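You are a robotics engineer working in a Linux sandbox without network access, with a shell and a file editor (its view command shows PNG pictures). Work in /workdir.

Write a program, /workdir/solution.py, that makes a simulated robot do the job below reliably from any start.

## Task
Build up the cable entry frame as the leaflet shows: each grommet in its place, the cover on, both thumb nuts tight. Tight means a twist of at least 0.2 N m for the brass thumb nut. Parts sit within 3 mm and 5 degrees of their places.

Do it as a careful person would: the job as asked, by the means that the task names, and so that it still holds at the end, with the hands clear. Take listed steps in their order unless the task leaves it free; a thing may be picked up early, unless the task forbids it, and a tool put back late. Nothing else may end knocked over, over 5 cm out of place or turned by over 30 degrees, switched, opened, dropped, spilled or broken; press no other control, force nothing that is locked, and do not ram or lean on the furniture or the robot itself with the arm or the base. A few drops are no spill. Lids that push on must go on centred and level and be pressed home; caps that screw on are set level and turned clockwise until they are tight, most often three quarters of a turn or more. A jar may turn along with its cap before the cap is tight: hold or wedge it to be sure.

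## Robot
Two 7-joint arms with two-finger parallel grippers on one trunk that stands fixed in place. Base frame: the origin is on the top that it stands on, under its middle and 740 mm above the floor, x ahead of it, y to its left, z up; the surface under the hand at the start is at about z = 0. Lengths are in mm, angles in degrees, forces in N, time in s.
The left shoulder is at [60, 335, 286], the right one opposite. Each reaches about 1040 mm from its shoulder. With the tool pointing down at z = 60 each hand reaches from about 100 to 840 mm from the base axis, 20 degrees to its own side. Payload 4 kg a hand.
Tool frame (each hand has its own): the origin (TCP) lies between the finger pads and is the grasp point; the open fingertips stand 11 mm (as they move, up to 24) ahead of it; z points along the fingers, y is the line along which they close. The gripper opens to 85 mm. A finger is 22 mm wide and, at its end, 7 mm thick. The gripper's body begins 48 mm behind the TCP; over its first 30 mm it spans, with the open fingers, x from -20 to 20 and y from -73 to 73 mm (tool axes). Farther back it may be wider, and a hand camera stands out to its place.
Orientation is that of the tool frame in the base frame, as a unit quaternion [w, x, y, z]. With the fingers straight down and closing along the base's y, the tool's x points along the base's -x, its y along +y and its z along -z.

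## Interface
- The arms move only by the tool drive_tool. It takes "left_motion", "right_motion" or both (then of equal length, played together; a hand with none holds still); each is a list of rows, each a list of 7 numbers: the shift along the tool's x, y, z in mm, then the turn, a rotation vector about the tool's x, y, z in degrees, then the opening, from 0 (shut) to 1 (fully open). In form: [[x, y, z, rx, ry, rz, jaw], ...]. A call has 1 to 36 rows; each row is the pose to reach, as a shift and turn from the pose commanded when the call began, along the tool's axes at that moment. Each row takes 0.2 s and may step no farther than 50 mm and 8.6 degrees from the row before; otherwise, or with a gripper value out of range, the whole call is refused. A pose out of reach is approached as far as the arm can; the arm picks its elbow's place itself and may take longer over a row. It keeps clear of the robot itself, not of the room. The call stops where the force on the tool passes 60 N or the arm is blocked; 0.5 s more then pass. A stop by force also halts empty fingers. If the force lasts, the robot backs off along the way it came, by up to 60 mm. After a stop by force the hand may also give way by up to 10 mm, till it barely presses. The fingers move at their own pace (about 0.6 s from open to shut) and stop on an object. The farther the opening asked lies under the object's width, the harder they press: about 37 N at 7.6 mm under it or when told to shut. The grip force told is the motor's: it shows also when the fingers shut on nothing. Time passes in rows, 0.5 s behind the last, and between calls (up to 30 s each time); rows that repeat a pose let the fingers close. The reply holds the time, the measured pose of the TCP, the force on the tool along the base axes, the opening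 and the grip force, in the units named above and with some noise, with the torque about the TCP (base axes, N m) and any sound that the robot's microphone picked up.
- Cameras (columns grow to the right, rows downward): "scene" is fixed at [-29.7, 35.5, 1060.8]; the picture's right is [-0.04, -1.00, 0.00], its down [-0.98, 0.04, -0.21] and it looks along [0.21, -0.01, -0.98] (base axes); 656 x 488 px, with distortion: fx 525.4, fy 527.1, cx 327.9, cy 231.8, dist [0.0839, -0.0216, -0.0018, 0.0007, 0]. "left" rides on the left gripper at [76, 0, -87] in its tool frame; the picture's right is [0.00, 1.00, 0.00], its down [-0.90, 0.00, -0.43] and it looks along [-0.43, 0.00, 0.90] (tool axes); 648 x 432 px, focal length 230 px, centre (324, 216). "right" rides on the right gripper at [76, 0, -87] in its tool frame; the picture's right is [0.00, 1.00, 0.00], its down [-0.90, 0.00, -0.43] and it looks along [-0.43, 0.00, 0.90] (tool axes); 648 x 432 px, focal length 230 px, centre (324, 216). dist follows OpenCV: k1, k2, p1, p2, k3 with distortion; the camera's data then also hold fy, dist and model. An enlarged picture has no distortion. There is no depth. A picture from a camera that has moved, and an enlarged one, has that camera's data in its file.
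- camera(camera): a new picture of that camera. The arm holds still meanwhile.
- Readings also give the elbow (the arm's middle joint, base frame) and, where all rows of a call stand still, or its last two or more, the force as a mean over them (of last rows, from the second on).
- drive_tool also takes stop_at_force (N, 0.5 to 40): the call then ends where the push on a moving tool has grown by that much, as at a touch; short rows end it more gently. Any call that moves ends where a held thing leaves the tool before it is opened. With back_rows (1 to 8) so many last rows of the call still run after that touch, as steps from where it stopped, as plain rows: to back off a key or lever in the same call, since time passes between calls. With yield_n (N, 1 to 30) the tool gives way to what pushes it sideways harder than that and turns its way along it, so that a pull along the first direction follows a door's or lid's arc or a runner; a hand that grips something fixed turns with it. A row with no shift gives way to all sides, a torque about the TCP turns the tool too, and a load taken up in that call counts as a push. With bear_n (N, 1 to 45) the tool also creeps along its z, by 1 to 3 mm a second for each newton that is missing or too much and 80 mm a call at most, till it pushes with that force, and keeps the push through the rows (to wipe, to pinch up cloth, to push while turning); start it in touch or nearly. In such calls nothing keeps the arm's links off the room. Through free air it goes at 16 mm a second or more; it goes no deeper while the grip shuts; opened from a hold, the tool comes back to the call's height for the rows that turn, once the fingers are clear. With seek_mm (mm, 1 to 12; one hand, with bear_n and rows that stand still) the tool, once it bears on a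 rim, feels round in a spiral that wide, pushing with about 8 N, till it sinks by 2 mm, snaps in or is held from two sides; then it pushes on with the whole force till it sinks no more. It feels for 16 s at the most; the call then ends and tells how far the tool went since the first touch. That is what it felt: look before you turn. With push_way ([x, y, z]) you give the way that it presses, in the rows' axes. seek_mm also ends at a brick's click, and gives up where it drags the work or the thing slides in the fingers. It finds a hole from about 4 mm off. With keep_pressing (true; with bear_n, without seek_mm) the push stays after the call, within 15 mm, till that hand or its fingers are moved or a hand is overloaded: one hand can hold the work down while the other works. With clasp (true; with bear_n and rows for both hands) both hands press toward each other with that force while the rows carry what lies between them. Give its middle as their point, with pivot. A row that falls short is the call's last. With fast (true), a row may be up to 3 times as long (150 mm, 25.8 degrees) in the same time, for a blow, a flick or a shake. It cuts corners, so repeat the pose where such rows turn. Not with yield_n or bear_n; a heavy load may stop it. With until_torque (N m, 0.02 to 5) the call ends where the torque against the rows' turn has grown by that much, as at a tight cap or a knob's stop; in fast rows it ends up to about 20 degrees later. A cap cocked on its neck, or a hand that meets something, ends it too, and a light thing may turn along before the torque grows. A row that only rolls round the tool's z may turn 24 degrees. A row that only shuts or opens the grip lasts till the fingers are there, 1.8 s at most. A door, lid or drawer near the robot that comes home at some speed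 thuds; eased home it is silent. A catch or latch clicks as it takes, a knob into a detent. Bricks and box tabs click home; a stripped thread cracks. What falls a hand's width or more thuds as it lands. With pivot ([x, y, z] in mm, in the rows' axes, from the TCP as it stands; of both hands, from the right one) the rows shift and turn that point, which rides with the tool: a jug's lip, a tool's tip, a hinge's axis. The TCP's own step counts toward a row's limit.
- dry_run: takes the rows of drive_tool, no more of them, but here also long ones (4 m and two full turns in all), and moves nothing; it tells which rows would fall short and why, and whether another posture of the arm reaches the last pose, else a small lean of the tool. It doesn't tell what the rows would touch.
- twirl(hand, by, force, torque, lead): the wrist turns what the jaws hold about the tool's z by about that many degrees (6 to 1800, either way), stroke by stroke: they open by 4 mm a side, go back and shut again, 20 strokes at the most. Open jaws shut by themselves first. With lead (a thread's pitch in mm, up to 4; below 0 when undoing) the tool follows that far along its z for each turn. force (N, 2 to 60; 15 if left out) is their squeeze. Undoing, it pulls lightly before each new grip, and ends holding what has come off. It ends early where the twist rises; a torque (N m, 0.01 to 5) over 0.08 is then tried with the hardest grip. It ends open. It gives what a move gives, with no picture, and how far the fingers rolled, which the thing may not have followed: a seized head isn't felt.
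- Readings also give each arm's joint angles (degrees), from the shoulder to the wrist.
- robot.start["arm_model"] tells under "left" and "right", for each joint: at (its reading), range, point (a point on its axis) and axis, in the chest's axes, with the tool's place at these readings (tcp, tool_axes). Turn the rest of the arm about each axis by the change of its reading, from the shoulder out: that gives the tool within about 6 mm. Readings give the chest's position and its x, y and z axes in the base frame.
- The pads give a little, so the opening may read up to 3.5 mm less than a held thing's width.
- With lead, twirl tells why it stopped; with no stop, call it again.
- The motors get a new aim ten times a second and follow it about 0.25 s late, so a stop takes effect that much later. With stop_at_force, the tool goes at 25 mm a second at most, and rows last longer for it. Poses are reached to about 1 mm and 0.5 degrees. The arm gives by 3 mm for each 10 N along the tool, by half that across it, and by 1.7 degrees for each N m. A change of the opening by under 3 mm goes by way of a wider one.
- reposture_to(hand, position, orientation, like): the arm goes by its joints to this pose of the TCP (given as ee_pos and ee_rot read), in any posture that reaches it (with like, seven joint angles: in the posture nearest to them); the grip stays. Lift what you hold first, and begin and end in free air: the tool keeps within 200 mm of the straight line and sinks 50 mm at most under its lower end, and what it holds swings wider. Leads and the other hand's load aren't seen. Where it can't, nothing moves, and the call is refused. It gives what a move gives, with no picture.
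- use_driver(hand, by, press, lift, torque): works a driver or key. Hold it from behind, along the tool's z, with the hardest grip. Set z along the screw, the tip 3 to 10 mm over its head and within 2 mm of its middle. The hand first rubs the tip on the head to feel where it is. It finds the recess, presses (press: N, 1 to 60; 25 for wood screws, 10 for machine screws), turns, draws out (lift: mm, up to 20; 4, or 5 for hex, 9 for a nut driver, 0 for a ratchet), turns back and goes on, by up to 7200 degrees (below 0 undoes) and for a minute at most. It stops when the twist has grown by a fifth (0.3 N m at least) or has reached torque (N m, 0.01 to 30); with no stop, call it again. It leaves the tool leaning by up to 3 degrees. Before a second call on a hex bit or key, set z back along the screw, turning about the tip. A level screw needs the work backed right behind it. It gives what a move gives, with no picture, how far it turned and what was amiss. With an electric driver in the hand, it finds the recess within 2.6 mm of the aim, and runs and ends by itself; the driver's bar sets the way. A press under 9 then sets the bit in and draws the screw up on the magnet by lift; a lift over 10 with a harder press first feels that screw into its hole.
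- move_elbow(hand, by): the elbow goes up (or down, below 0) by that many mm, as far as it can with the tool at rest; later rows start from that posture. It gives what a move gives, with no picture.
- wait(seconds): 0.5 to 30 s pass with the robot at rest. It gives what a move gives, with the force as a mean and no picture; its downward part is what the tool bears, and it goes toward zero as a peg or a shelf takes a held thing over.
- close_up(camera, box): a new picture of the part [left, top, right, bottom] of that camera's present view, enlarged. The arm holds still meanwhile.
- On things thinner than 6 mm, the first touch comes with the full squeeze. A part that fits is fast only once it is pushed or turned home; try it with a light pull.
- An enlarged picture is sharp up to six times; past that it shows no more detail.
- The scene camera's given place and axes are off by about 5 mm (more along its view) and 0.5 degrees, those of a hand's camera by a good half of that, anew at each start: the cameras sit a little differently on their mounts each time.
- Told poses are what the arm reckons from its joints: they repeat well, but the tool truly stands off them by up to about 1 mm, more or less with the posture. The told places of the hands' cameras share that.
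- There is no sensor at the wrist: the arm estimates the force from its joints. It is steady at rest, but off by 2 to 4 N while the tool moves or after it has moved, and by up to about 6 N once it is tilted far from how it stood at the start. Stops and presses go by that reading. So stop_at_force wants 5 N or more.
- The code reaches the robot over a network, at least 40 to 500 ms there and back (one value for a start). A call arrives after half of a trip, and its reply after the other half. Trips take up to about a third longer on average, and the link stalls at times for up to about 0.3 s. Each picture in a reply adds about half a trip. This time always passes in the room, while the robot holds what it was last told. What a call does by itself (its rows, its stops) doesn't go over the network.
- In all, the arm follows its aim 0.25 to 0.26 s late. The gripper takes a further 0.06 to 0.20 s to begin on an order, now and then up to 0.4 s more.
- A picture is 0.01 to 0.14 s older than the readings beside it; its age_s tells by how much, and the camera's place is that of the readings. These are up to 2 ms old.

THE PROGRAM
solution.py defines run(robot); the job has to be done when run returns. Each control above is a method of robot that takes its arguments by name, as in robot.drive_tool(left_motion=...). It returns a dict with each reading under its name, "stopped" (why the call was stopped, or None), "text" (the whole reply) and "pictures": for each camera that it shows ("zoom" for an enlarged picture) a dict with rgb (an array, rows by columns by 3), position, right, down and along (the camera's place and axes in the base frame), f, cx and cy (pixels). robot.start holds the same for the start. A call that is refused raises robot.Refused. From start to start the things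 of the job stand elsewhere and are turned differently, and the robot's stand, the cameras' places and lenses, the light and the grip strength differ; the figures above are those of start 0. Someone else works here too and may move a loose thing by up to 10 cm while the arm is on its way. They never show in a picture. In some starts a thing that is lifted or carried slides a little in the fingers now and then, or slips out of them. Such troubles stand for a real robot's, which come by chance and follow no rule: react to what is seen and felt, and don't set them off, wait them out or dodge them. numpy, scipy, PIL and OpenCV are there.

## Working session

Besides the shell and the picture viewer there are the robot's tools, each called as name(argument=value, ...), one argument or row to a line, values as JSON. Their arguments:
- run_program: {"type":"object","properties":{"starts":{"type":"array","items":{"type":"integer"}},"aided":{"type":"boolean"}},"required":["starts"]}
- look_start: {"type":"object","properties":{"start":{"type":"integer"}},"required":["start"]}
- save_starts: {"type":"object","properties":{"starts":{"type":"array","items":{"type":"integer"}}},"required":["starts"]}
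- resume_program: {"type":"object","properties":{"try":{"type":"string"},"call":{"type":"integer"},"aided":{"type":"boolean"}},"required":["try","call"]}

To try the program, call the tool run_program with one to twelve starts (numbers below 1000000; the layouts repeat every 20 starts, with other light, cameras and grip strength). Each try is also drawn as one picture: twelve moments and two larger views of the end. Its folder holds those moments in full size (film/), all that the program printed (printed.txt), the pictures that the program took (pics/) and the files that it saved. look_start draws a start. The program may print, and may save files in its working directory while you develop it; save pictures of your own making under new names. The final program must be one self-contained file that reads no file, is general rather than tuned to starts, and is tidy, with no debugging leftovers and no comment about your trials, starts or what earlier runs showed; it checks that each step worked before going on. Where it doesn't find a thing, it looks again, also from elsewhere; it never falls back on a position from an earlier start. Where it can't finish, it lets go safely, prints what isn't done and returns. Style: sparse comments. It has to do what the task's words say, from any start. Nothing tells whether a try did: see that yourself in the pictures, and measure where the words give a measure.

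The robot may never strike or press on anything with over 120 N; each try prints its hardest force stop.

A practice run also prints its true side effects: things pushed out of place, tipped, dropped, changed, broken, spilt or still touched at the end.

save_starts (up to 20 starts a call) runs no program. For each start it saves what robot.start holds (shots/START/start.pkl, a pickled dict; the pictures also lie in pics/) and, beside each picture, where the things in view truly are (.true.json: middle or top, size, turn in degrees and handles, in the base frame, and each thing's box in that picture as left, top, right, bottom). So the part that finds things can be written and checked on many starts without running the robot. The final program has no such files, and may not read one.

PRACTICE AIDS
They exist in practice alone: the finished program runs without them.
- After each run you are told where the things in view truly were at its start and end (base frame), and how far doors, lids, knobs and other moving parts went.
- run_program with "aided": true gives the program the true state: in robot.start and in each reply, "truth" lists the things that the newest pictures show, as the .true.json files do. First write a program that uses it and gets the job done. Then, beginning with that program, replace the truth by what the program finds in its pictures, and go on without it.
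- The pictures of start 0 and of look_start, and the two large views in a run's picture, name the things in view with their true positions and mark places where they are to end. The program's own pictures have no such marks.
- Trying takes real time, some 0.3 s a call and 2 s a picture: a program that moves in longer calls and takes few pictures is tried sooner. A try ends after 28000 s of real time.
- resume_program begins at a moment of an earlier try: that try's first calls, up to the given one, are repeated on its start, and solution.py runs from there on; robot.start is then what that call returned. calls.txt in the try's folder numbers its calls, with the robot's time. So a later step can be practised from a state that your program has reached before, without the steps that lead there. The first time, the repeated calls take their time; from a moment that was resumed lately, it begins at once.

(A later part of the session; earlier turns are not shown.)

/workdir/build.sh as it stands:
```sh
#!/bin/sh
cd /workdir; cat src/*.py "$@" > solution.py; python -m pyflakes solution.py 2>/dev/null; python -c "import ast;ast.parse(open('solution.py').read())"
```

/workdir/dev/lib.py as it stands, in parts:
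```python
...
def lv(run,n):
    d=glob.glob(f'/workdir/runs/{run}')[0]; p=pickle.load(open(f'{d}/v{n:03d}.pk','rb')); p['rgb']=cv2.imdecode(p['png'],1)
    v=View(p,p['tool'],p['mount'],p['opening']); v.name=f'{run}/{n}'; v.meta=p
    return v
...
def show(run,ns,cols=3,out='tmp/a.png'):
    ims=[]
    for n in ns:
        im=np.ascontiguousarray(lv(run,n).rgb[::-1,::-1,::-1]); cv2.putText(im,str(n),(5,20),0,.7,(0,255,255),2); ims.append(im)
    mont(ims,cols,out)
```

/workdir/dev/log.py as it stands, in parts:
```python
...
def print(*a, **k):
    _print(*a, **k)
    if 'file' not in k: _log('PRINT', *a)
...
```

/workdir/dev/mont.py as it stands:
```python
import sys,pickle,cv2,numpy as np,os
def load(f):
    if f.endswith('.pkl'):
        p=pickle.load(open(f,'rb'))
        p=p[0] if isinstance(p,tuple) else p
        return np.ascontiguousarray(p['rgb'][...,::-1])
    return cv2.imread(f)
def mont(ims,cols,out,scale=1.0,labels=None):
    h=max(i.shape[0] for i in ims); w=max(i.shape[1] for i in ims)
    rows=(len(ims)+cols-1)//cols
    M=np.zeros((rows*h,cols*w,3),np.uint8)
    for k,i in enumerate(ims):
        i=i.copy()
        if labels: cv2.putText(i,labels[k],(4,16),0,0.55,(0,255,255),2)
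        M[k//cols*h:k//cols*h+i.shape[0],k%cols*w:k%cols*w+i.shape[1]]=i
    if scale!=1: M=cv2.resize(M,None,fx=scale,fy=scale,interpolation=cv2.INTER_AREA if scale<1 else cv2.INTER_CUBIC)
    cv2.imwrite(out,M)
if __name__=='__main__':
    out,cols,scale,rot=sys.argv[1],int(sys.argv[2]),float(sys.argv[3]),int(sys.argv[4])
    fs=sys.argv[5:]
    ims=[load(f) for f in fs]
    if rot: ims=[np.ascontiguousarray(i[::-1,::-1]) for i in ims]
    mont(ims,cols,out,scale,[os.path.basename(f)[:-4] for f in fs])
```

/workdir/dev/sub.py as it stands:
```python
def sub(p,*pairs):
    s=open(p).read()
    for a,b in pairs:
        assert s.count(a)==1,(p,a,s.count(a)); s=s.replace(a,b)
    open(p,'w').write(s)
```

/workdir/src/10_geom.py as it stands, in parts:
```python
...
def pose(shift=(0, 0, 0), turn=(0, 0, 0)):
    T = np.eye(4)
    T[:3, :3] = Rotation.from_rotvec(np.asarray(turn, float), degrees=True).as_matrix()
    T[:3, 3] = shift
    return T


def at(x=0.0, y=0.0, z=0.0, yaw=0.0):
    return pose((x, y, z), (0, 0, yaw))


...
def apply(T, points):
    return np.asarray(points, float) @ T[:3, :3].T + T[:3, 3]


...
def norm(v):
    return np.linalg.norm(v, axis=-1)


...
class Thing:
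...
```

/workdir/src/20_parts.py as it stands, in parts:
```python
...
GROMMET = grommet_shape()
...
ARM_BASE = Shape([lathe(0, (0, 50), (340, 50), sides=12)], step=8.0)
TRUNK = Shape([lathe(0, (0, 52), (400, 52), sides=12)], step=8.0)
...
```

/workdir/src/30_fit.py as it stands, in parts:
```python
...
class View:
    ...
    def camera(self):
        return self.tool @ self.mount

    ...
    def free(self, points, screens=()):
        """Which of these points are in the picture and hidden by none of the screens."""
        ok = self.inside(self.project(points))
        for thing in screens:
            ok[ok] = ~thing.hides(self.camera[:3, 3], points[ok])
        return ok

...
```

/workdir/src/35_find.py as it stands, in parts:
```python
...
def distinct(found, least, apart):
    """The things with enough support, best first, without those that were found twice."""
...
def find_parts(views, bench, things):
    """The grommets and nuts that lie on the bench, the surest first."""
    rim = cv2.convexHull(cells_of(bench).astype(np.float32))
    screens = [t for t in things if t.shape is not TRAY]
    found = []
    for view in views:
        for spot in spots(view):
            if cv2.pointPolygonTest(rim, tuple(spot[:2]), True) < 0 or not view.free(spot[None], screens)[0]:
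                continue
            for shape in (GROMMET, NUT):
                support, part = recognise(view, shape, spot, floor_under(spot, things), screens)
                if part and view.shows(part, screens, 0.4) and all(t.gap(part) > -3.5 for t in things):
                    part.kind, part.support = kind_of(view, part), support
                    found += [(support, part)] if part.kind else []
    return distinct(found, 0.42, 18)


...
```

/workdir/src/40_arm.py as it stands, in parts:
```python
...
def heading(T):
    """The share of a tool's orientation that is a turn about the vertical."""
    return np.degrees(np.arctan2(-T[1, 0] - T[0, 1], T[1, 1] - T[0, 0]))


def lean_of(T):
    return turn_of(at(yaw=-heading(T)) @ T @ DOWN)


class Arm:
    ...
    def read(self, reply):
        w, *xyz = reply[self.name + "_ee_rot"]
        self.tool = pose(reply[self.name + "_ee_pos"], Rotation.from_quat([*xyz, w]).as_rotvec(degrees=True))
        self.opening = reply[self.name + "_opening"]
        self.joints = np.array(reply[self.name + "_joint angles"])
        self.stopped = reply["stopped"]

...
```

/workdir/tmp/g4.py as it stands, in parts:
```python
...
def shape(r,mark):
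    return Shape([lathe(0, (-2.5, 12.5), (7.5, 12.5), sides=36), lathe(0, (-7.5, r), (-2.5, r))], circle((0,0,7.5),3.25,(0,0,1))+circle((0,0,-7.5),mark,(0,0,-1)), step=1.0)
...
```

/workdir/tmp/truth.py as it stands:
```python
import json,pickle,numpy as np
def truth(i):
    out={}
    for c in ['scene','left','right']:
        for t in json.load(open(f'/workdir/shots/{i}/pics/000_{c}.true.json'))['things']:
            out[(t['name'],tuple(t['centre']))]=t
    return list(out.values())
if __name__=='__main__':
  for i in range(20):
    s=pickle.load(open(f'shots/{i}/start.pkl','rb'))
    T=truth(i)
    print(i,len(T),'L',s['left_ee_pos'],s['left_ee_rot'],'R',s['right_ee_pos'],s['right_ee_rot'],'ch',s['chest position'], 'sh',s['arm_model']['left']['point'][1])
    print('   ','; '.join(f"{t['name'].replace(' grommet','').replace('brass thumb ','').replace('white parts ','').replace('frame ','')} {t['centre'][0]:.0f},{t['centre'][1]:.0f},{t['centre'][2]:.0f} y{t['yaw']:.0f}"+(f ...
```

```bash
cd /workdir && W=220 tmp/L 026_start94 440 900 s | cut -c1-220 | head -150
```

```text
 444.2 194 = follow right 2 [[ 260.6 -108.7 91.5] h-89.4 [-0.2 -0.2]] err[0.1 0.5 4.1] F[1.1, 0.9, 0.9] Tz0.07 o20.0 g28.6 q[16, 28, -42, 130, 33, 34, 8] FAILED stopped in row 2 (right hand): the force on the tool change
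 444.2 194 = insert True
 444.2 194 > release (45.00)
 446.6 194 = over_seat 0.86 h 0.74 <grey [ 260.3 -109.4 66.6] yaw-89.7 z[0.0, 0.0, 1.0] s1.00>
 446.6 197 = choose (<black [ 123.2 -214.9 11.8] yaw137.7 z[0.01, -0.02, 1.0] s0.74>, <black [52. 0. 66.5] yaw0.0 z[0.0, 0.0, 1.0] s1.00>)
 446.6 198 > park (right)
 463.6 199 recognise (0.94, < [ 122.6 -215.9 12.4] yaw138.6 z[0.0, 0.0, 1.0] s1.00>)
 463.6 199 = look_again <black [ 122.6 -215.9 12.4] yaw138.6 z[0.0, 0.0, 1.0] s1.00>
 463.6 200 > take (<grasp left [[ 113.8 -208.1 37.7] h138.6 [ 0.2 15. ]] w20 j29 direct=False>, <black [ 122.6 -215.9 12.4] yaw138.6 z[0.0, 0.0, 1.0] s1.00>)
 471.2 200 > put_down ()
 471.2 200 = measure_load [ 5. -0. 27.3] lean [15.3 -0. ]
 475.7 200 = follow left 2 [[ 170.5 -156.6 37.2] h138.6 [ 0. 15.2]] err[-0.4 -0.6 4.7] F[-1.3, 0.9, 0.7] Tz0.01 o20.0 g29.4 q[76, 41, -11, 108, 43, 26, -81] FAILED stopped in row 2 (left hand): the force on the tool chan
 475.7 200 > release ()
 478.1 200 = choose (<black [ 179.5 -164.5 12.2] yaw139.0 z[0.0, 0.0, 1.0] s1.00>, <black [52. 0. 66.5] yaw0.0 z[0.0, 0.0, 1.0] s1.00>)
 480.2 201 recognise (0.93, < [ 179.7 -164.8 12.4] yaw139.1 z[0.0, 0.0, 1.0] s1.00>)
 480.2 201 = look_again <black [ 179.7 -164.8 12.4] yaw139.1 z[0.0, 0.0, 1.0] s1.00>
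 480.2 201 > take (<grasp left [[ 179.7 -164.8 31.5] h139.1 [ 0. -0.2]] w20 j34 direct=True>, <black [ 179.7 -164.8 12.4] yaw139.1 z[0.0, 0.0, 1.0] s1.00>)
 487.0 201 > insert (<black [52. 0. 66.5] yaw0.0 z[0.0, 0.0, 1.0] s1.00>)
 490.4 201 = measure_load [-0.2 -0. 19.6] lean [-0. 0.1]
 495.3 201 = insert True
 495.3 201 > release (45.00)
 498.4 201 = over_seat 0.81 h 0.52 <black [ 260.8 -162.3 66.8] yaw-89.7 z[0.0, 0.0, 1.0] s1.00>
 498.4 203 = choose (<red [ 128.4 -239.6 11.3] yaw121.3 z[0.0, -0.0, 1.0] s0.43>, <red [-26. 0. 66.5] yaw0.0 z[0.0, 0.0, 1.0] s1.00>)
 505.0 204 recognise (0.57, < [ 113.8 -250.1 11.5] yaw115.9 z[0.0, 0.0, 1.0] s1.00>)
 505.0 204 recognise (0.57, < [ 113.8 -250.1 11.5] yaw115.9 z[0.0, 0.0, 1.0] s1.00>)
 505.0 204 recognise (0.48, < [ 113.2 -250.4 18.3] yaw119.6 z[-0.0, 0.0, 1.0] s1.00>)
 505.0 205 recognise (0.58, < [ 112.7 -250.7 25.8] yaw115.8 z[0.0, 0.0, 1.0] s1.00>)
 505.0 209 recognise (0.90, < [ 115.8 -250. 12.8] yaw115.7 z[-0.08, -0.25, 0.97] s1.00>)
 505.0 209 = look_again <red [ 115.8 -250. 12.8] yaw115.7 z[-0.08, -0.25, 0.97] s1.00>
505.0 UNREACHED left row 21, 22, 23 (row 21: the arm would meet the other arm; short by 45.0 mm and 0.0 degrees; another posture o
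505.0 UNREACHED left row 21, 22, 23 (row 21: the arm would meet the other arm; short by 45.0 mm and 0.0 degrees; another posture o
 521.0 212 recognise (0.54, < [ 124. -246.2 27.5] yaw117.1 z[-0.03, 0.0, 1.0] s1.00>)
 521.0 212 recognise (0.54, < [ 124. -246.2 27.5] yaw117.1 z[-0.03, 0.0, 1.0] s1.00>)
 521.0 212 recognise (0.47, < [ 128.3 -244.4 33. ] yaw117.3 z[-0.04, -0.04, 1.0] s1.00>)
 521.0 213 recognise (0.34, < [ 134.4 -239.3 41.5] yaw29.8 z[0.0, -0.01, 1.0] s1.00>)
 521.0 218 recognise (0.65, < [ 125.1 -242.2 30.4] yaw114.0 z[0.04, -0.15, 0.99] s1.00>)
 521.0 218 = look_again <red [ 125.1 -242.2 30.4] yaw114.0 z[0.04, -0.15, 0.99] s1.00>
 530.5 219 recognise (0.98, < [ 112.1 -251.1 11.7] yaw115.6 z[0.0, -0.0, 1.0] s1.00>)
 530.5 219 recognise (0.43, < [ 128.9 -242.2 29. ] yaw117.8 z[-0.03, -0.02, 1.0] s1.00>)
 530.5 219 recognise (0.69, < [ 118. -247.8 17.9] yaw115.7 z[0.0, -0.04, 1.0] s1.00>)
 530.5 220 recognise (0.39, < [ 125.7 -245.3 25. ] yaw107.3 z[-0.01, -0.03, 1.0] s1.00>)
 530.5 225 recognise (0.53, < [ 129.9 -241.6 30. ] yaw118.0 z[-0.04, -0.14, 0.99] s1.00>)
 530.5 225 = look_again <red [ 118. -247.8 17.9] yaw115.7 z[0.0, -0.04, 1.0] s1.00>
 542.9 227 recognise (0.52, < [ 124.1 -245.8 27.7] yaw116.9 z[-0.03, 0.0, 1.0] s1.00>)
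 542.9 227 recognise (0.52, < [ 124.1 -245.8 27.7] yaw116.9 z[-0.03, 0.0, 1.0] s1.00>)
 542.9 228 recognise (0.50, < [ 128.2 -243.9 33. ] yaw117.4 z[-0.04, -0.04, 1.0] s1.00>)
 542.9 228 recognise (0.36, < [ 130.9 -241.8 41.1] yaw21.7 z[-1.0, -0.03, -0.0] s1.00>)
 542.9 234 recognise (0.53, < [ 125.6 -243.7 30. ] yaw121.2 z[-0.12, -0.14, 0.98] s1.00>)
 542.9 234 PRINT Looking again: the red grommet is not where it was seen
 542.9 234 > clear_hand ()
 542.9 234 > release (65.00)
 552.7 234 > survey ()
 562.0 234 > park (left)
 568.8 265 = survey < [ 260.6 -110.3 0.3] yaw-89.7 z[0.0, 0.0, 1.0] s1.00>
 < [ 557. -178. -0.2] yaw-88.1 z[0.0, -0.0, 1.0] s1.00>
 < [660.4 0. 0. ] yaw0.0 z[0.0, 0.0, 1.0] s1.00>
 < [239.7 141.1 0.3] yaw96.0 z[0.0, 0.0, 1.0] s1.00>
 < [ 265.1 -351.8 0.3] yaw83.5 z[0.0, 0.0, 1.0] s1.00>
 <cover [379.1 84.2 8. ] yaw82.3 z[-0.02, -0.02, 1.0] s0.65>
 <nut [ 402.4 -444.6 6.9] yaw0.2 z[0.01, 0.03, 1.0] s0.82>
 <red [ 112.6 -249.5 11.8] yaw116.6 z[-0.03, 0.01, 1.0] s0.73>
 <nut [ 189.1 -304.2 11.2] yaw164.7 z[0.0, 0.74, 0.68] s0.69>
 <green [546. 351.3 11.8] yaw95.7 z[-0.06, -0.04, 1.0] s0.48>
 <green [483.6 315.1 11.6] yaw91.3 z[0.01, -0.0, 1.0] s0.43>
 568.8 265 > search_frame ()
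 603.1 265 = over_seat 0.18 h -0.95 <red [259.5 -82.9 66.8] yaw-89.8 z[-0.0, 0.0, 1.0] s1.00>
 603.1 274 = find_strays (){'red': 1}
 603.1 274 > park (right)
 621.2 275 = over_seat 0.13 h -0.75 <red [260.2 -84.3 66.6] yaw-89.6 z[0.0, 0.0, 1.0] s1.00>
 621.2 284 = find_strays (){'red': 1}
 621.2 284 PRINT Looking again: nothing is seen of: red grommet
 621.2 284 > clear_hand ()
 621.2 284 > release (65.00)
 633.6 284 > survey ()
 639.5 284 > park (left)
 647.0 321 = survey < [ 260.4 -110.3 0.1] yaw-89.6 z[0.0, 0.0, 1.0] s1.00>
 < [ 556. -178.2 -0. ] yaw-88.2 z[0.0, -0.0, 1.0] s1.00>
 < [659.1 0. 0. ] yaw0.0 z[0.0, 0.0, 1.0] s1.00>
 < [ 265.1 -354.2 0. ] yaw83.6 z[0.0, 0.0, 1.0] s1.00>
 < [238.9 141.6 -0.8] yaw96.0 z[-0.01, -0.0, 1.0] s1.00>
 <cover [379.3 84. 8.1] yaw82.6 z[-0.03, 0.0, 1.0] s0.65>
 <red [ 113.1 -249.5 11.9] yaw117.7 z[-0.03, 0.0, 1.0] s0.80>
 <nut [ 402.5 -444.9 7.2] yaw0.0 z[0.0, 0.0, 1.0] s0.80>
 <nut [ 190.7 -302.9 11.9] yaw-0.1 z[-0.01, -0.0, 1.0] s0.62>
 <green [487.9 261.6 11.4] yaw73.3 z[-0.0, -0.03, 1.0] s0.51>
 <green [487.6 231.1 11.3] yaw74.9 z[-0.02, 0.0, 1.0] s0.43>
 <grey [ 314. -431.8 11.5] yaw-5.6 z[-0.03, 0.01, 1.0] s0.42>
 647.0 321 > search_frame ()
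 681.4 322 = over_seat 0.18 h -2.23 <red [259.6 -83.1 66.8] yaw-89.8 z[-0.0, 0.0, 1.0] s1.00>
 681.4 331 = find_strays (){'red': 1}
 681.4 331 > park (right)
 700.1 331 = over_seat 0.24 h -1.21 <red [260.3 -84.4 66.7] yaw-89.7 z[0.0, 0.0, 1.0] s1.00>
 700.1 340 = find_strays (){'red': 1}
 700.1 340 PRINT Looking again: nothing is seen of: red grommet
 700.1 340 > clear_hand ()
 700.1 340 > release (65.00)
 712.0 340 > survey ()
 717.9 340 > park (left)
 724.9 371 = survey < [ 260.5 -110.4 0.2] yaw-89.7 z[0.0, 0.0, 1.0] s1.00>
 < [ 557.3 -177.8 -0.1] yaw-88.2 z[0.0, -0.0, 1.0] s1.00>
 < [660.4 0. 0. ] yaw0.0 z[0.0, 0.0, 1.0] s1.00>
 < [239.5 141.1 0.4] yaw96.0 z[0.0, 0.0, 1.0] s1.00>
 < [ 265. -351.3 0.3] yaw83.6 z[0.0, -0.0, 1.0] s1.00>
 <cover [379.2 84.3 7.4] yaw82.3 z[-0.02, -0.02, 1.0] s0.78>
 <nut [ 403.4 -444.7 7.5] yaw0.1 z[0.06, -0.03, 1.0] s0.88>
 <red [ 112.5 -249.1 11.5] yaw116.5 z[-0.03, 0.01, 1.0] s0.70>
 <nut [ 181.5 -300. 11.1] yaw70.9 z[0.02, 0.7, 0.71] s0.68>
 <green [559.9 353.1 11.5] yaw97.1 z[-0.07, -0.03, 1.0] s0.47>
 <green [483.3 281.6 11.5] yaw73.4 z[-0.03, -0.0, 1.0] s0.46>
 724.9 371 > search_frame ()
 759.2 372 = over_seat 0.25 h -1.36 <red [259.5 -83. 66.6] yaw-89.8 z[-0.0, 0.0, 1.0] s1.00>
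 759.2 381 = find_strays (){'red': 1}
 759.2 381 > park (right)
 777.7 381 = over_seat 0.12 h -0.98 <red [260.3 -84.3 66.7] yaw-89.7 z[0.0, 0.0, 1.0] s1.00>
 777.7 391 = find_strays (){'red': 1}
 777.7 391 PRINT Looking again: nothing is seen of: red grommet
 777.7 391 > clear_hand ()
 777.7 391 > release (65.00)
 790.1 391 > survey ()
 795.9 391 > park (left)
 802.6 419 = survey < [ 260.5 -110.4 0.2] yaw-89.7 z[0.0, 0.0, 1.0] s1.00>
 < [ 556.6 -178. -0.2] yaw-88.1 z[0.0, -0.0, 1.0] s1.00>
 < [660. 0. 0.] yaw0.0 z[0.0, 0.0, 1.0] s1.00>
 < [243.1 141.4 0.5] yaw96.0 z[0.0, 0.0, 1.0] s1.00>
 < [ 265.1 -351.8 0.4] yaw83.5 z[0.0, 0.0, 1.0] s1.00>
 <cover [380.5 83.9 6.5] yaw82.7 z[0.01, -0.15, 0.99] s0.92>
 <nut [ 402.2 -444.5 7.1] yaw0.3 z[-0.01, 0.03, 1.0] s0.81>
 <red [ 112.2 -249.5 11.9] yaw117.0 z[-0.03, 0.01, 1.0] s0.77>
 <nut [ 187.3 -302. 7.4] yaw-0.1 z[0.01, 0.02, 1.0] s0.59>
 802.6 419 > search_frame ()
 835.5 420 = over_seat 0.13 h -0.55 <red [259.2 -83.1 66.6] yaw-89.8 z[-0.0, 0.0, 1.0] s1.00>
 835.5 428 = find_strays (){'red': 1}
 835.5 428 > park (right)
 852.7 428 = over_seat 0.14 h -2.16 <red [260.3 -84.4 66.7] yaw-89.7 z[0.0, 0.0, 1.0] s1.00>
 852.7 437 = find_strays (){'red': 1}
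 852.7 438 = choose (<red [ 112.2 -249.5 11.9] yaw117.0 z[-0.03, 0.01, 1.0] s0.77>, <red [-26. 0. 66.5] yaw0.0 z[0.0, 0.0, 1.0] s1.00>)
 867.1 439 recognise (0.98, < [ 112.9 -250.3 12.5] yaw115.7 z[-0.0, 0.0, 1.0] s1.00>)
 867.1 439 = look_again <red [ 112.9 -250.3 12.5] yaw115.7 z[-0.0, 0.0, 1.0] s1.00>
 867.1 439 > take (<grasp left [[ 124.9 -244.5 25.9] h25.7 [-0. 45.]] w25 j39 direct=False>, <red [ 112.9 -250.3 12.5] yaw115.7 z[-0.0, 0.0, 1.0] s1.00>)
 874.0 439 > put_down ()
 874.0 439 = measure_load [ 0.6 -0. 18.9] lean [40.5 -0. ]
 886.9 440 = follow left 2 [[ 166.9 -185.2 25. ] h165.8 [ 0.1 45. ]] err[ 0.3 -0.6 3.9] F[-1.8, 2.0, 0.8] Tz-0.06 o25.2 g29.1 q[100, 55, -4, 101, 71, 52, -148] FAILED stopped in row 2 (left hand): the force on the tool c
 886.9 440 > release ()
 889.5 440 = choose (<red [ 180.3 -188.6 12.1] yaw-104.3 z[0.0, 0.0, 1.0] s1.00>, <red [-26. 0. 66.5] yaw0.0 z[0.0, 0.0, 1.0] s1.00>)
 897.5 440 recognise (0.88, < [ 180.9 -189.3 12.5] yaw75.9 z[0.0, -0.0, 1.0] s1.00>)
 897.5 440 = look_again <red [ 180.9 -189.3 12.5] yaw75.9 z[0.0, -0.0, 1.0] s1.00>
 897.5 440 > take (<grasp left [[ 180.9 -189.4 31.7] h75.9 [-0.1 -0.1]] w20 j34 direct=True>, <red [ 180.9 -189.3 12.5] yaw75.9 z[0.0, -0.0, 1.0] s1.00>)
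```

```bash
cd /workdir && cat dev/lib.py; ls runs/026_start94 | head -30
```

```text
import glob,pickle,os,json
for _f in sorted(glob.glob('/workdir/src/*.py')):
    exec(compile(open(_f).read(),_f,'exec'))
np.set_printoptions(precision=2,suppress=True,linewidth=200)
import sys; sys.path.insert(0,'/workdir/dev')
from mont import mont
M0=np.eye(4); M0[:3,:3]=np.c_[[0,1,0],[-0.9028,0,-0.43],[-0.43,0,0.9028]]; M0[:3,:3]=Rotation.from_matrix(M0[:3,:3]).as_matrix(); M0[:3,3]=[76.3,0,-86.8]
def oldview(f,h,mount=None):
    p,s=pickle.load(open(f,'rb'))
    C=Rotation.from_matrix(np.c_[p['right'],p['down'],p['along']]).as_matrix()
    T=np.eye(4); T[:3,:3]=C@M0[:3,:3].T; T[:3,3]=s[h+'_ee_pos']
    v=View(p,T,M0 if mount is None else mount,s[h+'_opening']); v.name=os.path.basename(f)[:-4]
    return v
def draw(view,items,scale=1,rot=True,col=(0,255,0)):
    im=np.ascontiguousarray(view.rgb[...,::-1])
    im=cv2.resize(im,None,fx=scale,fy=scale,interpolation=cv2.INTER_CUBIC)
    for shape,local,screens in items:
        i,uv,n,size,sc=outline(view,shape,local,screens)
        for u in uv: cv2.circle(im,tuple(np.round(((u+.5)*scale-.5)*16).astype(int).tolist()),14,col,-1,cv2.LINE_AA,4)
    return np.ascontiguousarray(im[::-1,::-1]) if rot else im
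def fitdims(terms,x0,spread,reaches):
    """like fit but shapes may change with x"""
    x0=np.array(x0,float);x=x0.copy();spread=np.array(spread,float)
    for reach in reaches:
        found=[]
        for view,shape,local,screens in terms(x):
            i,uv,n,size,scale=outline(view,shape,local,screens)
            if len(i)==0: found.append((shape.index[i],shape.share[i],uv,n,size,size,size+1)); continue
            off,st=nearest_edges(view,uv,n,max(2,reach*np.median(scale)))
            found.append((shape.index[i],shape.share[i],uv+off[:,None]*n,n,size,np.clip((st-.012)/.03,0,1),scale))
        size,trust,scale=(np.concatenate([f[k] for f in found]) for k in(4,5,6))
        def misfit(y):
            o=[]
            for (view,shape,local,_),f in zip(terms(y),found):
                e=shape.edges[f[0]];p=e[:,0]+(e[:,1]-e[:,0])*f[1][:,None]
                o.append(((view.pixels(apply(local,p))-f[2])*f[3]).sum(1))
            return np.concatenate(o)/scale
        err=misfit(x);J=np.stack([(misfit(x+.01*e)-err)/.01 for e in np.eye(len(x))],1)
        width=np.maximum(.35*reach,.6/scale);step=np.zeros(len(x))
        for _ in range(6):
            w=size*trust/(1+((err+J@step)/width)**2)**2/(3*width)**2
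            H=J.T@(J*w[:,None])+np.diag(spread**-2)
            step=-np.linalg.solve(H,J.T@(w*err)+(x-x0)/spread**2)
        x=x+step
        sup=(size*np.minimum(1,3*trust)*(np.abs(err+J@step)<np.maximum(.3,1/scale))).sum()/size.sum()
    return x,sup,np.sqrt(np.diag(np.linalg.inv(H)))
def ldv(f,mount=None):
    p=pickle.load(open(f,'rb'))
    v=View(p,p['tool'],p['mount'] if mount is None else mount,p['opening']); v.name=os.path.basename(f)[:-4]
    return v
sys.path.insert(0,'/workdir/tmp')
from truth import truth
def rdir(i): return f'/workdir/runs/{"010" if i<10 else "011"}_start{i}'
POSES=('left_out','left_in','right_in','right_out')
def sviews(i,kinds=('0','1')): return [ldv(f'{rdir(i)}/{p}_{k}.pkl') for p in POSES for k in kinds]
def ortho(views,res=2.0,z=0,xr=(-100,760),yr=(-760,760)):
    X,Y=np.meshgrid(np.arange(xr[1],xr[0],-res),np.arange(yr[1],yr[0],-res),indexing='ij')
    P=np.stack([X,Y,np.full_like(X,z)],-1)
    out=np.zeros(P.shape,np.uint8);best=np.full(X.shape,1e9)
    for v in views:
        uv=v.project(P);ok=v.inside(uv,0)
        d=norm(P-v.on_level(np.array([324,216.]),z))+(2000 if v.f<240 else 0)
        if v.f<240: ok&=uv[...,1]<255
        ok&=d<best
        out[ok]=sample(v.rgb,uv)[ok];best[ok]=d[ok]
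    return np.ascontiguousarray(out[...,::-1])
def lv(run,n):
    d=glob.glob(f'/workdir/runs/{run}')[0]; p=pickle.load(open(f'{d}/v{n:03d}.pk','rb')); p['rgb']=cv2.imdecode(p['png'],1)
    v=View(p,p['tool'],p['mount'],p['opening']); v.name=f'{run}/{n}'; v.meta=p
    return v
SH={'nut':NUT,'cover':COVER}
def show(run,ns,cols=3,out='tmp/a.png'):
    ims=[]
    for n in ns:
        im=np.ascontiguousarray(lv(run,n).rgb[::-1,::-1,::-1]); cv2.putText(im,str(n),(5,20),0,.7,(0,255,255),2); ims.append(im)
    mont(ims,cols,out)
calls.txt
film
film.png
log.txt
pics
printed.txt
solution.py
v000.pk
v001.pk
v002.pk
v003.pk
v004.pk
v005.pk
v006.pk
v007.pk
v008.pk
v009.pk
v010.pk
v011.pk
v012.pk
v013.pk
v014.pk
v015.pk
v016.pk
v017.pk
v018.pk
v019.pk
v020.pk
v021.pk
v022.pk
```

```bash
cd /workdir && awk '$1>=498 && $1<=545 && / look [0-9]/' runs/026_start94/log.txt | cut -c1-200; awk '$1>=860 && $1<=868 && / look [0-9]/' runs/026_start94/log.txt | cut -c1-200
```

```text
 498.4   201   look 64 left f903
 505.0   203   look 65 left f1342
 521.0   211   look 66 left f1155
 530.5   218   look 67 left f1079
 542.9   226   look 68 left f1155
 867.1   438   look 109 left f1273
```

```bash
cd /workdir && cat > tmp/q.py <<'E'
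exec(open('dev/lib.py').read())
show('026_start94',[65,66,67,68,109],cols=3)
for n in [65,66,67,68,109]:
    v=lv('026_start94',n)
    print(n,v.tool[:3,3],heading(v.tool),lean_of(v.tool),v.camera[:3,3],v.opening)
    part=Thing(GROMMET,at(112.5,-250.3,11.7,115.7))
    base=Thing(ARM_BASE,at(60,-335)); 
    print(v.free(apply(part.pose,part.shape.skin),[]).mean(),v.free(apply(part.pose,part.shape.skin),[base]).mean(),v.free(apply(part.pose,part.shape.skin),[Thing(TRUNK,pose())]).mean())
E
python tmp/q.py
```

```text
65 [ 142.4 -231.8   73.4] 31.58422831256914 [ 0.32 29.82  0.  ] [ 121.08 -245.31  188.  ] 38.8
0.8506493506493507 0.8506493506493507 0.8506493506493507
66 [ 118.8 -248.6   97.1] -149.82485073222 [ -0.06 -14.85  -0.  ] [ 204.12 -199.36  160.87] 0.0
1.0 1.0 1.0
67 [ 132.  -239.8   94.5] -155.052705573834 [ -2.44 -21.27   0.  ] [ 228.57 -198.44  146.77] 38.8
1.0 1.0 1.0
68 [ 120.3 -245.6   99.2] -149.91911692279055 [  0.12 -15.01  -0.  ] [ 205.74 -196.19  162.68] 0.0
1.0 1.0 1.0
109 [ 123.4 -242.2   69.2] 26.566233290920174 [-1.71 45.53 -0.  ] [ 127.88 -236.11  186.3 ] 39.2
1.0 1.0 1.0
```

View /workdir/tmp/a.png

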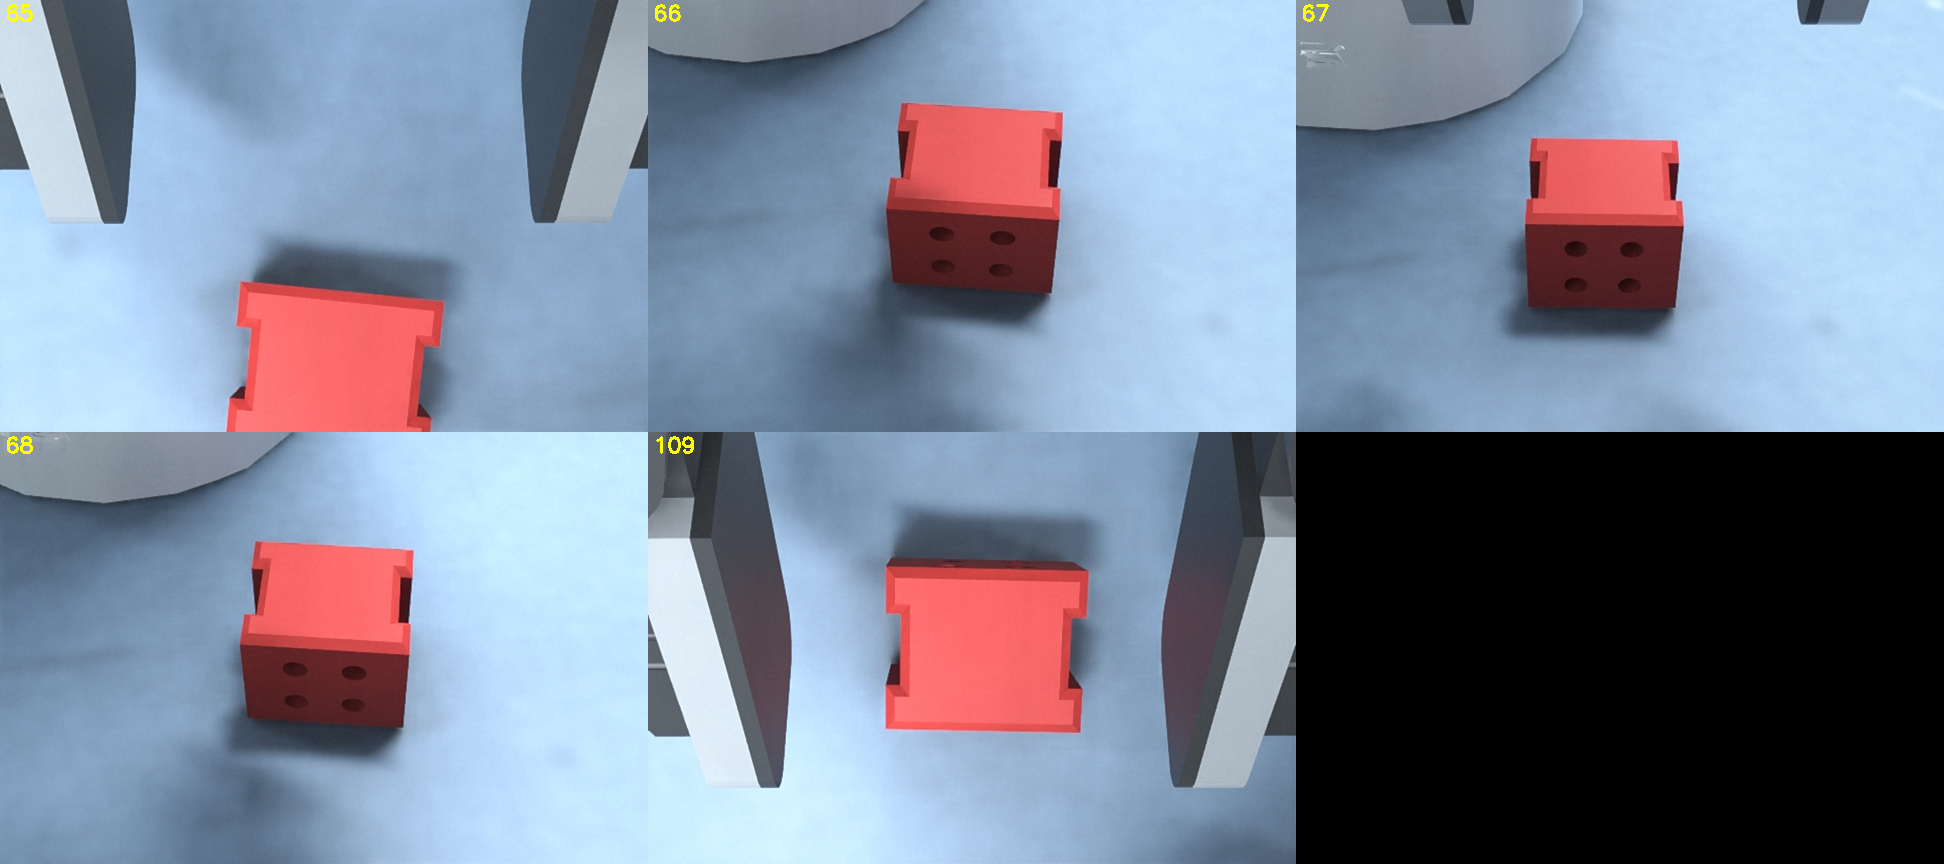

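```bash
cd /workdir && W=220 tmp/L 026_start94 200 260 s | cut -c1-160 | head -40; echo ------; grep -n "nothing is seen" runs/026_start88/log.txt; W=160 tmp/L 026_start88 0 60 s | head -50; head -30 tmp/f1.py tmp/e1.py tmp/h1.py
```

```text
 200.4 107 recognise (0.90, < [371.6 235. 12.7] yaw95.8 z[0.0, -0.0, 1.0] s1.00>)
 200.4 107 = look_again <blue [371.6 235. 12.7] yaw95.8 z[0.0, -0.0, 1.0] s1.00>
 200.4 107 > take (<grasp right [[371.5 235. 31.8] h-84.2 [0.1 0.2]] w20 j34 direct=True>, <blue [371.6 235. 12.7] yaw95.8 z[0.0, -0.0, 1.0] s1.00>)
 207.1 107 > insert (<blue [-26. 0. 43.5] yaw0.0 z[0.0, 0.0, 1.0] s1.00>)
 208.0 108 = follow right 19 [[371.4 235.4 76.6] h-84.2 [-0.1 -0.1]] err[111. 318.9 -58. ] F[0.3, 0.9, 1.4] Tz-0.01 o10.8 g0.1 q[48, 63, -36, 54, 34, 72, 18] FA
 208.0 108 PRINT Looking again: the right hand stopped: stopped in row 1 (right hand): the held thing left the tool; the commanded pose is now the measured one
 208.0 108 > clear_hand ()
 208.0 108 > release (65.00)
 210.6 108 > survey ()
 217.6 108 > park (right)
 224.6 157 = survey < [ 260.5 -109.6 0.1] yaw-89.7 z[0.0, 0.0, 1.0] s1.00>
 < [ 556.5 -178.1 -0.2] yaw-88.1 z[0.0, -0.0, 1.0] s1.00>
 < [659.9 0. 0. ] yaw0.0 z[0.0, 0.0, 1.0] s1.00>
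 < [239.7 141. 0.4] yaw96.0 z[0.0, 0.0, 1.0] s1.00>
 < [ 265. -354.3 0.1] yaw83.5 z[-0.0, 0.0, 1.0] s1.00>
 <cover [380.2 84. 7.5] yaw82.5 z[-0.02, -0.15, 0.99] s0.88>
 <nut [ 402.4 -444.7 6.9] yaw0.2 z[0.0, 0.03, 1.0] s0.82>
 <red [ 112.2 -249.8 11.4] yaw116.8 z[-0.03, 0.01, 1.0] s0.75>
 <black [ 123.2 -214.9 11.8] yaw137.7 z[0.01, -0.02, 1.0] s0.74>
 <green [277.1 300.6 11.6] yaw120.8 z[0.02, -0.02, 1.0] s0.71>
 <blue [371.6 235.9 11.6] yaw96.9 z[0.01, -0.01, 1.0] s0.70>
 <black [ 298.4 -423.6 15.6] yaw103.7 z[0.04, 0.0, 1.0] s0.68>
 <grey [ 316.9 -366.4 15.9] yaw66.2 z[-0.0, 0.0, 1.0] s0.67>
 <grey [150.7 127.4 11.8] yaw59.1 z[-0.01, 0.0, 1.0] s0.64>
 <nut [ 187.4 -302.1 7.3] yaw0.1 z[0.0, 0.02, 1.0] s0.61>
 <blue [205.2 -97.3 11.6] yaw62.7 z[0.01, -0.0, 1.0] s0.60>
 <green [546.5 351.1 11.5] yaw96.1 z[-0.06, -0.03, 1.0] s0.49>
 <grey [ 316.2 -416.9 22.5] yaw103.7 z[0.0, 0.01, 1.0] s0.44>
 <red [ 128.4 -239.6 11.3] yaw121.3 z[0.0, -0.0, 1.0] s0.43>
 224.6 157 > search_frame ()
 259.1 157 = over_seat 0.24 h 0.74 <blue [260.4 -84.5 43.7] yaw-89.6 z[0.0, 0.0, 1.0] s1.00>
 259.1 157 = over_seat 0.24 h 0.24 <black [ 260.6 -110.5 43.7] yaw-89.6 z[0.0, 0.0, 1.0] s1.00>
 259.1 157 = over_seat 0.23 h 0.51 <grey [ 260.7 -136.5 43.7] yaw-89.6 z[0.0, 0.0, 1.0] s1.00>
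 259.1 158 = over_seat 0.18 h -2.00 <green [260.2 -58.5 66.7] yaw-89.6 z[0.0, 0.0, 1.0] s1.00>
 259.1 158 = over_seat 0.13 h 16.07 <red [260.4 -84.5 66.7] yaw-89.6 z[0.0, 0.0, 1.0] s1.00>
 259.1 158 = over_seat 0.15 h 17.03 <grey [ 260.5 -110.5 66.7] yaw-89.6 z[0.0, 0.0, 1.0] s1.00>
 259.1 158 = over_seat 0.11 h 15.97 <blue [ 260.7 -136.4 66.7] yaw-89.6 z[0.0, 0.0, 1.0] s1.00>
 259.1 158 = over_seat 0.21 h 12.52 <black [ 260.9 -162.4 66.8] yaw-89.6 z[0.0, 0.0, 1.0] s1.00>
 259.1 169 = find_strays (){'blue': 1}
 259.1 171 = choose (<blue [371.6 235.9 11.6] yaw96.9 z[0.01, -0.01, 1.0] s0.70>, <blue [-26. 0. 43.5] yaw0.0 z[0.0, 0.0, 1.0] s1.00>)
------
385: 287.6    49 PRINT Looking again: nothing is seen of: grey grommet
 6.9 1 = find_mount 0.89
 6.9 1 > park (left)
 15.9 1 = find_mount 0.87
 15.9 1 > clear_hand ()
 15.9 1 > survey ()
 22.0 1 > park (right)
 28.5 37 = survey < [309.8 40.2 0.6] yaw-89.9 z[-0.0, -0.0, 1.0] s1.00>
 < [593.5 -60. 0. ] yaw-82.4 z[-0.0, -0.0, 1.0] s1.00>
 < [716.8 0. 0. ] yaw0.0 z[0.0, 0.0, 1.0] s1.00>
 < [ 247.9 -176.6 0. ] yaw79.5 z[0.0, 0.0, 1.0] s1.00>
 < [327.2 267.8 -0. ] yaw88.4 z[0.0, -0.0, 1.0] s1.00>
 <cover [512.5 250.2 7.6] yaw12.3 z[0.01, 0.01, 1.0] s0.83>
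 <nut [ 184.9 -313.2 7.5] yaw-0.0 z[-0.02, 0.0, 1.0] s0.88>
 <nut [ 243.8 -130.2 11.5] yaw0.2 z[-0.03, 0.02, 1.0] s0.86>
 <black [435.6 123.8 11.7] yaw13.8 z[0.02, 0.0, 1.0] s0.76>
 <grey [295. 264.9 15.7] yaw102.1 z[0.01, -0.0, 1.0] s0.73>
 <green [398.5 429.4 11.8] yaw96.9 z[-0.0, -0.01, 1.0] s0.71>
 <black [ 387.3 -152.3 11.3] yaw98.1 z[0.02, 0.01, 1.0] s0.68>
 <red [449.4 337.5 12. ] yaw63.7 z[0.03, -0.02, 1.0] s0.66>
 <blue [393.8 44.6 11.9] yaw40.0 z[-0.0, -0.01, 1.0] s0.64>
 <red [418.1 -18.6 11.9] yaw58.9 z[0.01, -0.01, 1.0] s0.63>
 <blue [196.2 95.9 11.7] yaw29.2 z[-0.0, 0.01, 1.0] s0.63>
 <grey [140. 93.3 11.7] yaw44.3 z[-0.01, 0.01, 1.0] s0.61>
 <grey [361.4 -38.4 11.2] yaw150.5 z[0.01, -0.01, 1.0] s0.52>
 <green [532.1 542. 11.4] yaw2.3 z[0.04, -0.03, 1.0] s0.42>
==> tmp/f1.py <==
exec(open('dev/lib.py').read())
import re
def surveys(run):
    out=[]; on=False
    for l in open(f'runs/{run}/log.txt'):
        if '> survey' in l: on=True; out.append([float(l.split()[0]),[]])
        elif '= survey' in l: on=False
        elif on and ' look ' in l: out[-1][1].append(int(l.split('look')[1].split()[0]))
    return out
def crop(v,P,r=30,size=240):
    uv=v.project(np.array(P,float)); s=r*v.f/norm(P-v.camera[:3,3])
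    M=np.array([[size/2/s,0,size/2-uv[0]*size/2/s],[0,size/2/s,size/2-uv[1]*size/2/s]])
    im=np.ascontiguousarray(cv2.warpAffine(v.rgb,M,(size,size),flags=cv2.INTER_CUBIC)[::-1,::-1,::-1]); cv2.putText(im,v.name.split('/')[-1],(5,15),0,.5,(0,255,255),1)
    return im
if __name__=='__main__':
    run=sys.argv[1]; P=np.array(eval(sys.argv[2]),float); S=surveys(run); print(S)
    ims=[]
    for t,ns in S[int(sys.argv[3]):int(sys.argv[4])]:
        for n in ns:
            v=lv(run,n)
            if not v.inside(v.project(P),10): continue
            sp=[s for s in spots(v) if norm(s-P)<20]
            sup,p=recognise(v,GROMMET,sp[0] if sp else P,0,[])
            print(n,'spots',sp,'%.2f'%sup,p.place,p.pose[2,:3],kind_of(v,p)); ims.append(crop(v,P))
    mont(ims,5,'tmp/a.png')

==> tmp/e1.py <==
exec(open('dev/lib.py').read())
import time,re
class FakeArm:
    def __init__(s,side): s.shoulder=np.array([60,335*side,286.])
def first_survey(run):
    ns=[]; on=False
    for l in open(f'runs/{run}/log.txt'):
        if '> survey' in l: on=True
        elif '= survey' in l: break
        elif on and ' look ' in l: ns.append(int(l.split('look')[1].split()[0]))
    return [lv(run,n) for n in ns]
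def survey(views):
    sc=Scene([FakeArm(1),FakeArm(-1)])
    bench=bare_bench(views); far, field = cells_of(bench)[:, 0].max() - 35, edge_field(views, 9)
    sc.frame=find_frame(views,field)[0]; sc.leaflet=find_leaflet(views,far)[0]
    sc.furniture=[sc.leaflet,Thing(WALL, at(max(far, sc.leaflet.corners[:, 0].max())))]
    sc.furniture+=find_trays(views,field,sc.things())
    sc.loose+=find_covers(views,field,sc.things()); sc.loose+=find_parts(views,bench,sc.things()); sc.bench=bench
    return sc
if __name__=='__main__':
  for r in sys.argv[1:]:
    i=int(r.split('start')[-1]); t0=time.process_time()
    vs=first_survey(r) if 'start' in r else sviews(i)
    sc=survey(vs)
    T=[t for t in truth(i%20) if any(k in t['name'] for k in('grommet','thumb nut','cover'))]
    used=set(); out=[]; errs=[]; sup=[]
    for t in T:
        m=[p for p in sc.loose if norm(p.place[:2]-t['centre'][:2])<12]
        if not m: out.append('MISS '+t['name']); continue
        p=m[0]; used.add(id(p)); errs.append(norm(p.place-t['centre'])); sup.append(p.support)

==> tmp/h1.py <==
exec(open('tmp/e1.py').read().split("if __name__")[0])
def logged(run):
    out=[]; on=False; res=False
    for l in open(f'runs/{run}/log.txt'):
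        if '> survey' in l: on=True; out.append([float(l.split()[0]),[],[]])
        elif '= survey' in l: on=False; res=True
        elif on and ' look ' in l: out[-1][1].append(int(l.split('look')[1].split()[0]))
        elif res and l.strip().startswith('<'):
            m=re.match(r'\s*<(\w*) \[(.*?)\] yaw(\S+) z\[(.*?)\] s([\d.]+)',l)
            if m[1] and m[1]!='cover': out[-1][2].append((m[1],np.array(m[2].split(),float),float(m[5]),float(m[4].split(',')[2])))
        else: res=False
    return out
for run in sys.argv[1:]:
    S=logged(run)
    for t,ns,old in S[1:7]:
        if not ns: continue
        vs=[lv(run,n) for n in ns]; m=vs[0].meta
        sc=Scene([FakeArm(1),FakeArm(-1)])
        bench=bare_bench(vs); far,field=cells_of(bench)[:,0].max()-35,edge_field(vs,9)
        sc.frame=Thing(FRAME,m['frame']); sc.fitted=[Thing(SH.get(k,GROMMET),T,k) for k,T in m['fitted']]
        lf=find_leaflet(vs,far)
        if not lf: print(run,t,'no leaflet'); continue
        sc.furniture=[lf[0],Thing(WALL,at(max(far,lf[0].corners[:,0].max())))]
        sc.furniture+=find_trays(vs,field,sc.things())
        if not sc.covered(): sc.loose+=find_covers(vs,field,sc.things())[:1]
        new=find_parts(vs,bench,sc.things()); o=[]
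        for k,p,s,z in old:
            q=[n for n in new if norm(n.place[:2]-p[:2])<10]
            if not q: o.append(f'LOST {k} {p} {s}')
            elif abs(q[0].pose[2,2]-z)>.5 and (k=='nut' or abs(abs(q[0].pose[2,2])-abs(z))>.5): o.append(f'TURN {k} {p} {z}->{q[0].pose[2,2]:.1f} {s}->{q[0].support:.2f}')
```

```bash
cd /workdir && cat > tmp/ed.py <<'E'
exec(open('dev/sub.py').read())
sub('src/35_find.py',("""    return distinct(found, 0.42, 18)
""","""    sure = distinct(found, 0.55, 18)
    return sure + [part for part in distinct(found, 0.42, 18) if all(norm(part.place - s.place) > 26 for s in sure)]
"""))
E
python tmp/ed.py; grep -n "sure" src/35_find.py; tail -8 tmp/h1.py; export OMP_NUM_THREADS=1 OPENBLAS_NUM_THREADS=1; (timeout 550 python tmp/h1.py 026_start94 026_start93 026_start87 > tmp/o1.txt 2>&1 &  timeout 550 python tmp/h1.py 026_start109 026_start92 026_start103 026_start114 > tmp/o2.txt 2>&1; wait); cat tmp/o1.txt tmp/o2.txt | cut -c1-250
```

```text
80:    """The bench is the bluest large area of a wide picture, and the measure for all colours."""
214:    """The grommets and nuts that lie on the bench, the surest first."""
227:    sure = distinct(found, 0.55, 18)
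228:    return sure + [part for part in distinct(found, 0.42, 18) if all(norm(part.place - s.place) > 26 for s in sure)]
        if not sc.covered(): sc.loose+=find_covers(vs,field,sc.things())[:1]
        new=find_parts(vs,bench,sc.things()); o=[]
        for k,p,s,z in old:
            q=[n for n in new if norm(n.place[:2]-p[:2])<10]
            if not q: o.append(f'LOST {k} {p} {s}')
            elif abs(q[0].pose[2,2]-z)>.5 and (k=='nut' or abs(abs(q[0].pose[2,2])-abs(z))>.5): o.append(f'TURN {k} {p} {z}->{q[0].pose[2,2]:.1f} {s}->{q[0].support:.2f}')
        o+=[f'NEW {n.kind} {n.place} z{n.pose[2,2]:.1f} {n.support:.2f}' for n in new if all(norm(n.place[:2]-p[:2])>=10 for _,p,_,_ in old)]
        print(run,t,len(new),o,flush=True)
026_start94 125.4 12 ['LOST red [ 128.6 -239.3   11.2] 0.51', 'LOST grey [ 317.2 -424.5   22.5] 0.45']
026_start94 210.6 11 ['LOST grey [ 316.2 -416.9   22.5] 0.44', 'LOST red [ 128.4 -239.6   11.3] 0.43']
026_start94 552.7 5 []
026_start94 633.6 6 []
026_start94 712.0 5 []
026_start94 790.1 3 []
026_start93 433.9 2 []
026_start87 442.6 3 []
026_start109 222.4 7 []
026_start109 674.5 1 []
026_start92 96.3 12 []
026_start103 89.1 13 []
026_start114 210.6 8 ['LOST grey [ 314.7 -419.6   22.4] 0.5']
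```

```bash
cd /workdir && cp -r src bak/src_027 && ./build.sh && wc solution.py && grep -n "open(\|pickle\|truth\|log\.\|import " solution.py && awk 'length>120' solution.py | wc -l
```

```text
 1709 10425 83246 solution.py
5:import heapq
6:import itertools
7:from collections import Counter
8:from contextlib import suppress
9:from dataclasses import dataclass
10:from functools import lru_cache
12:import cv2
13:import numpy as np
14:from scipy import ndimage
15:from scipy.spatial.transform import Rotation
0
```

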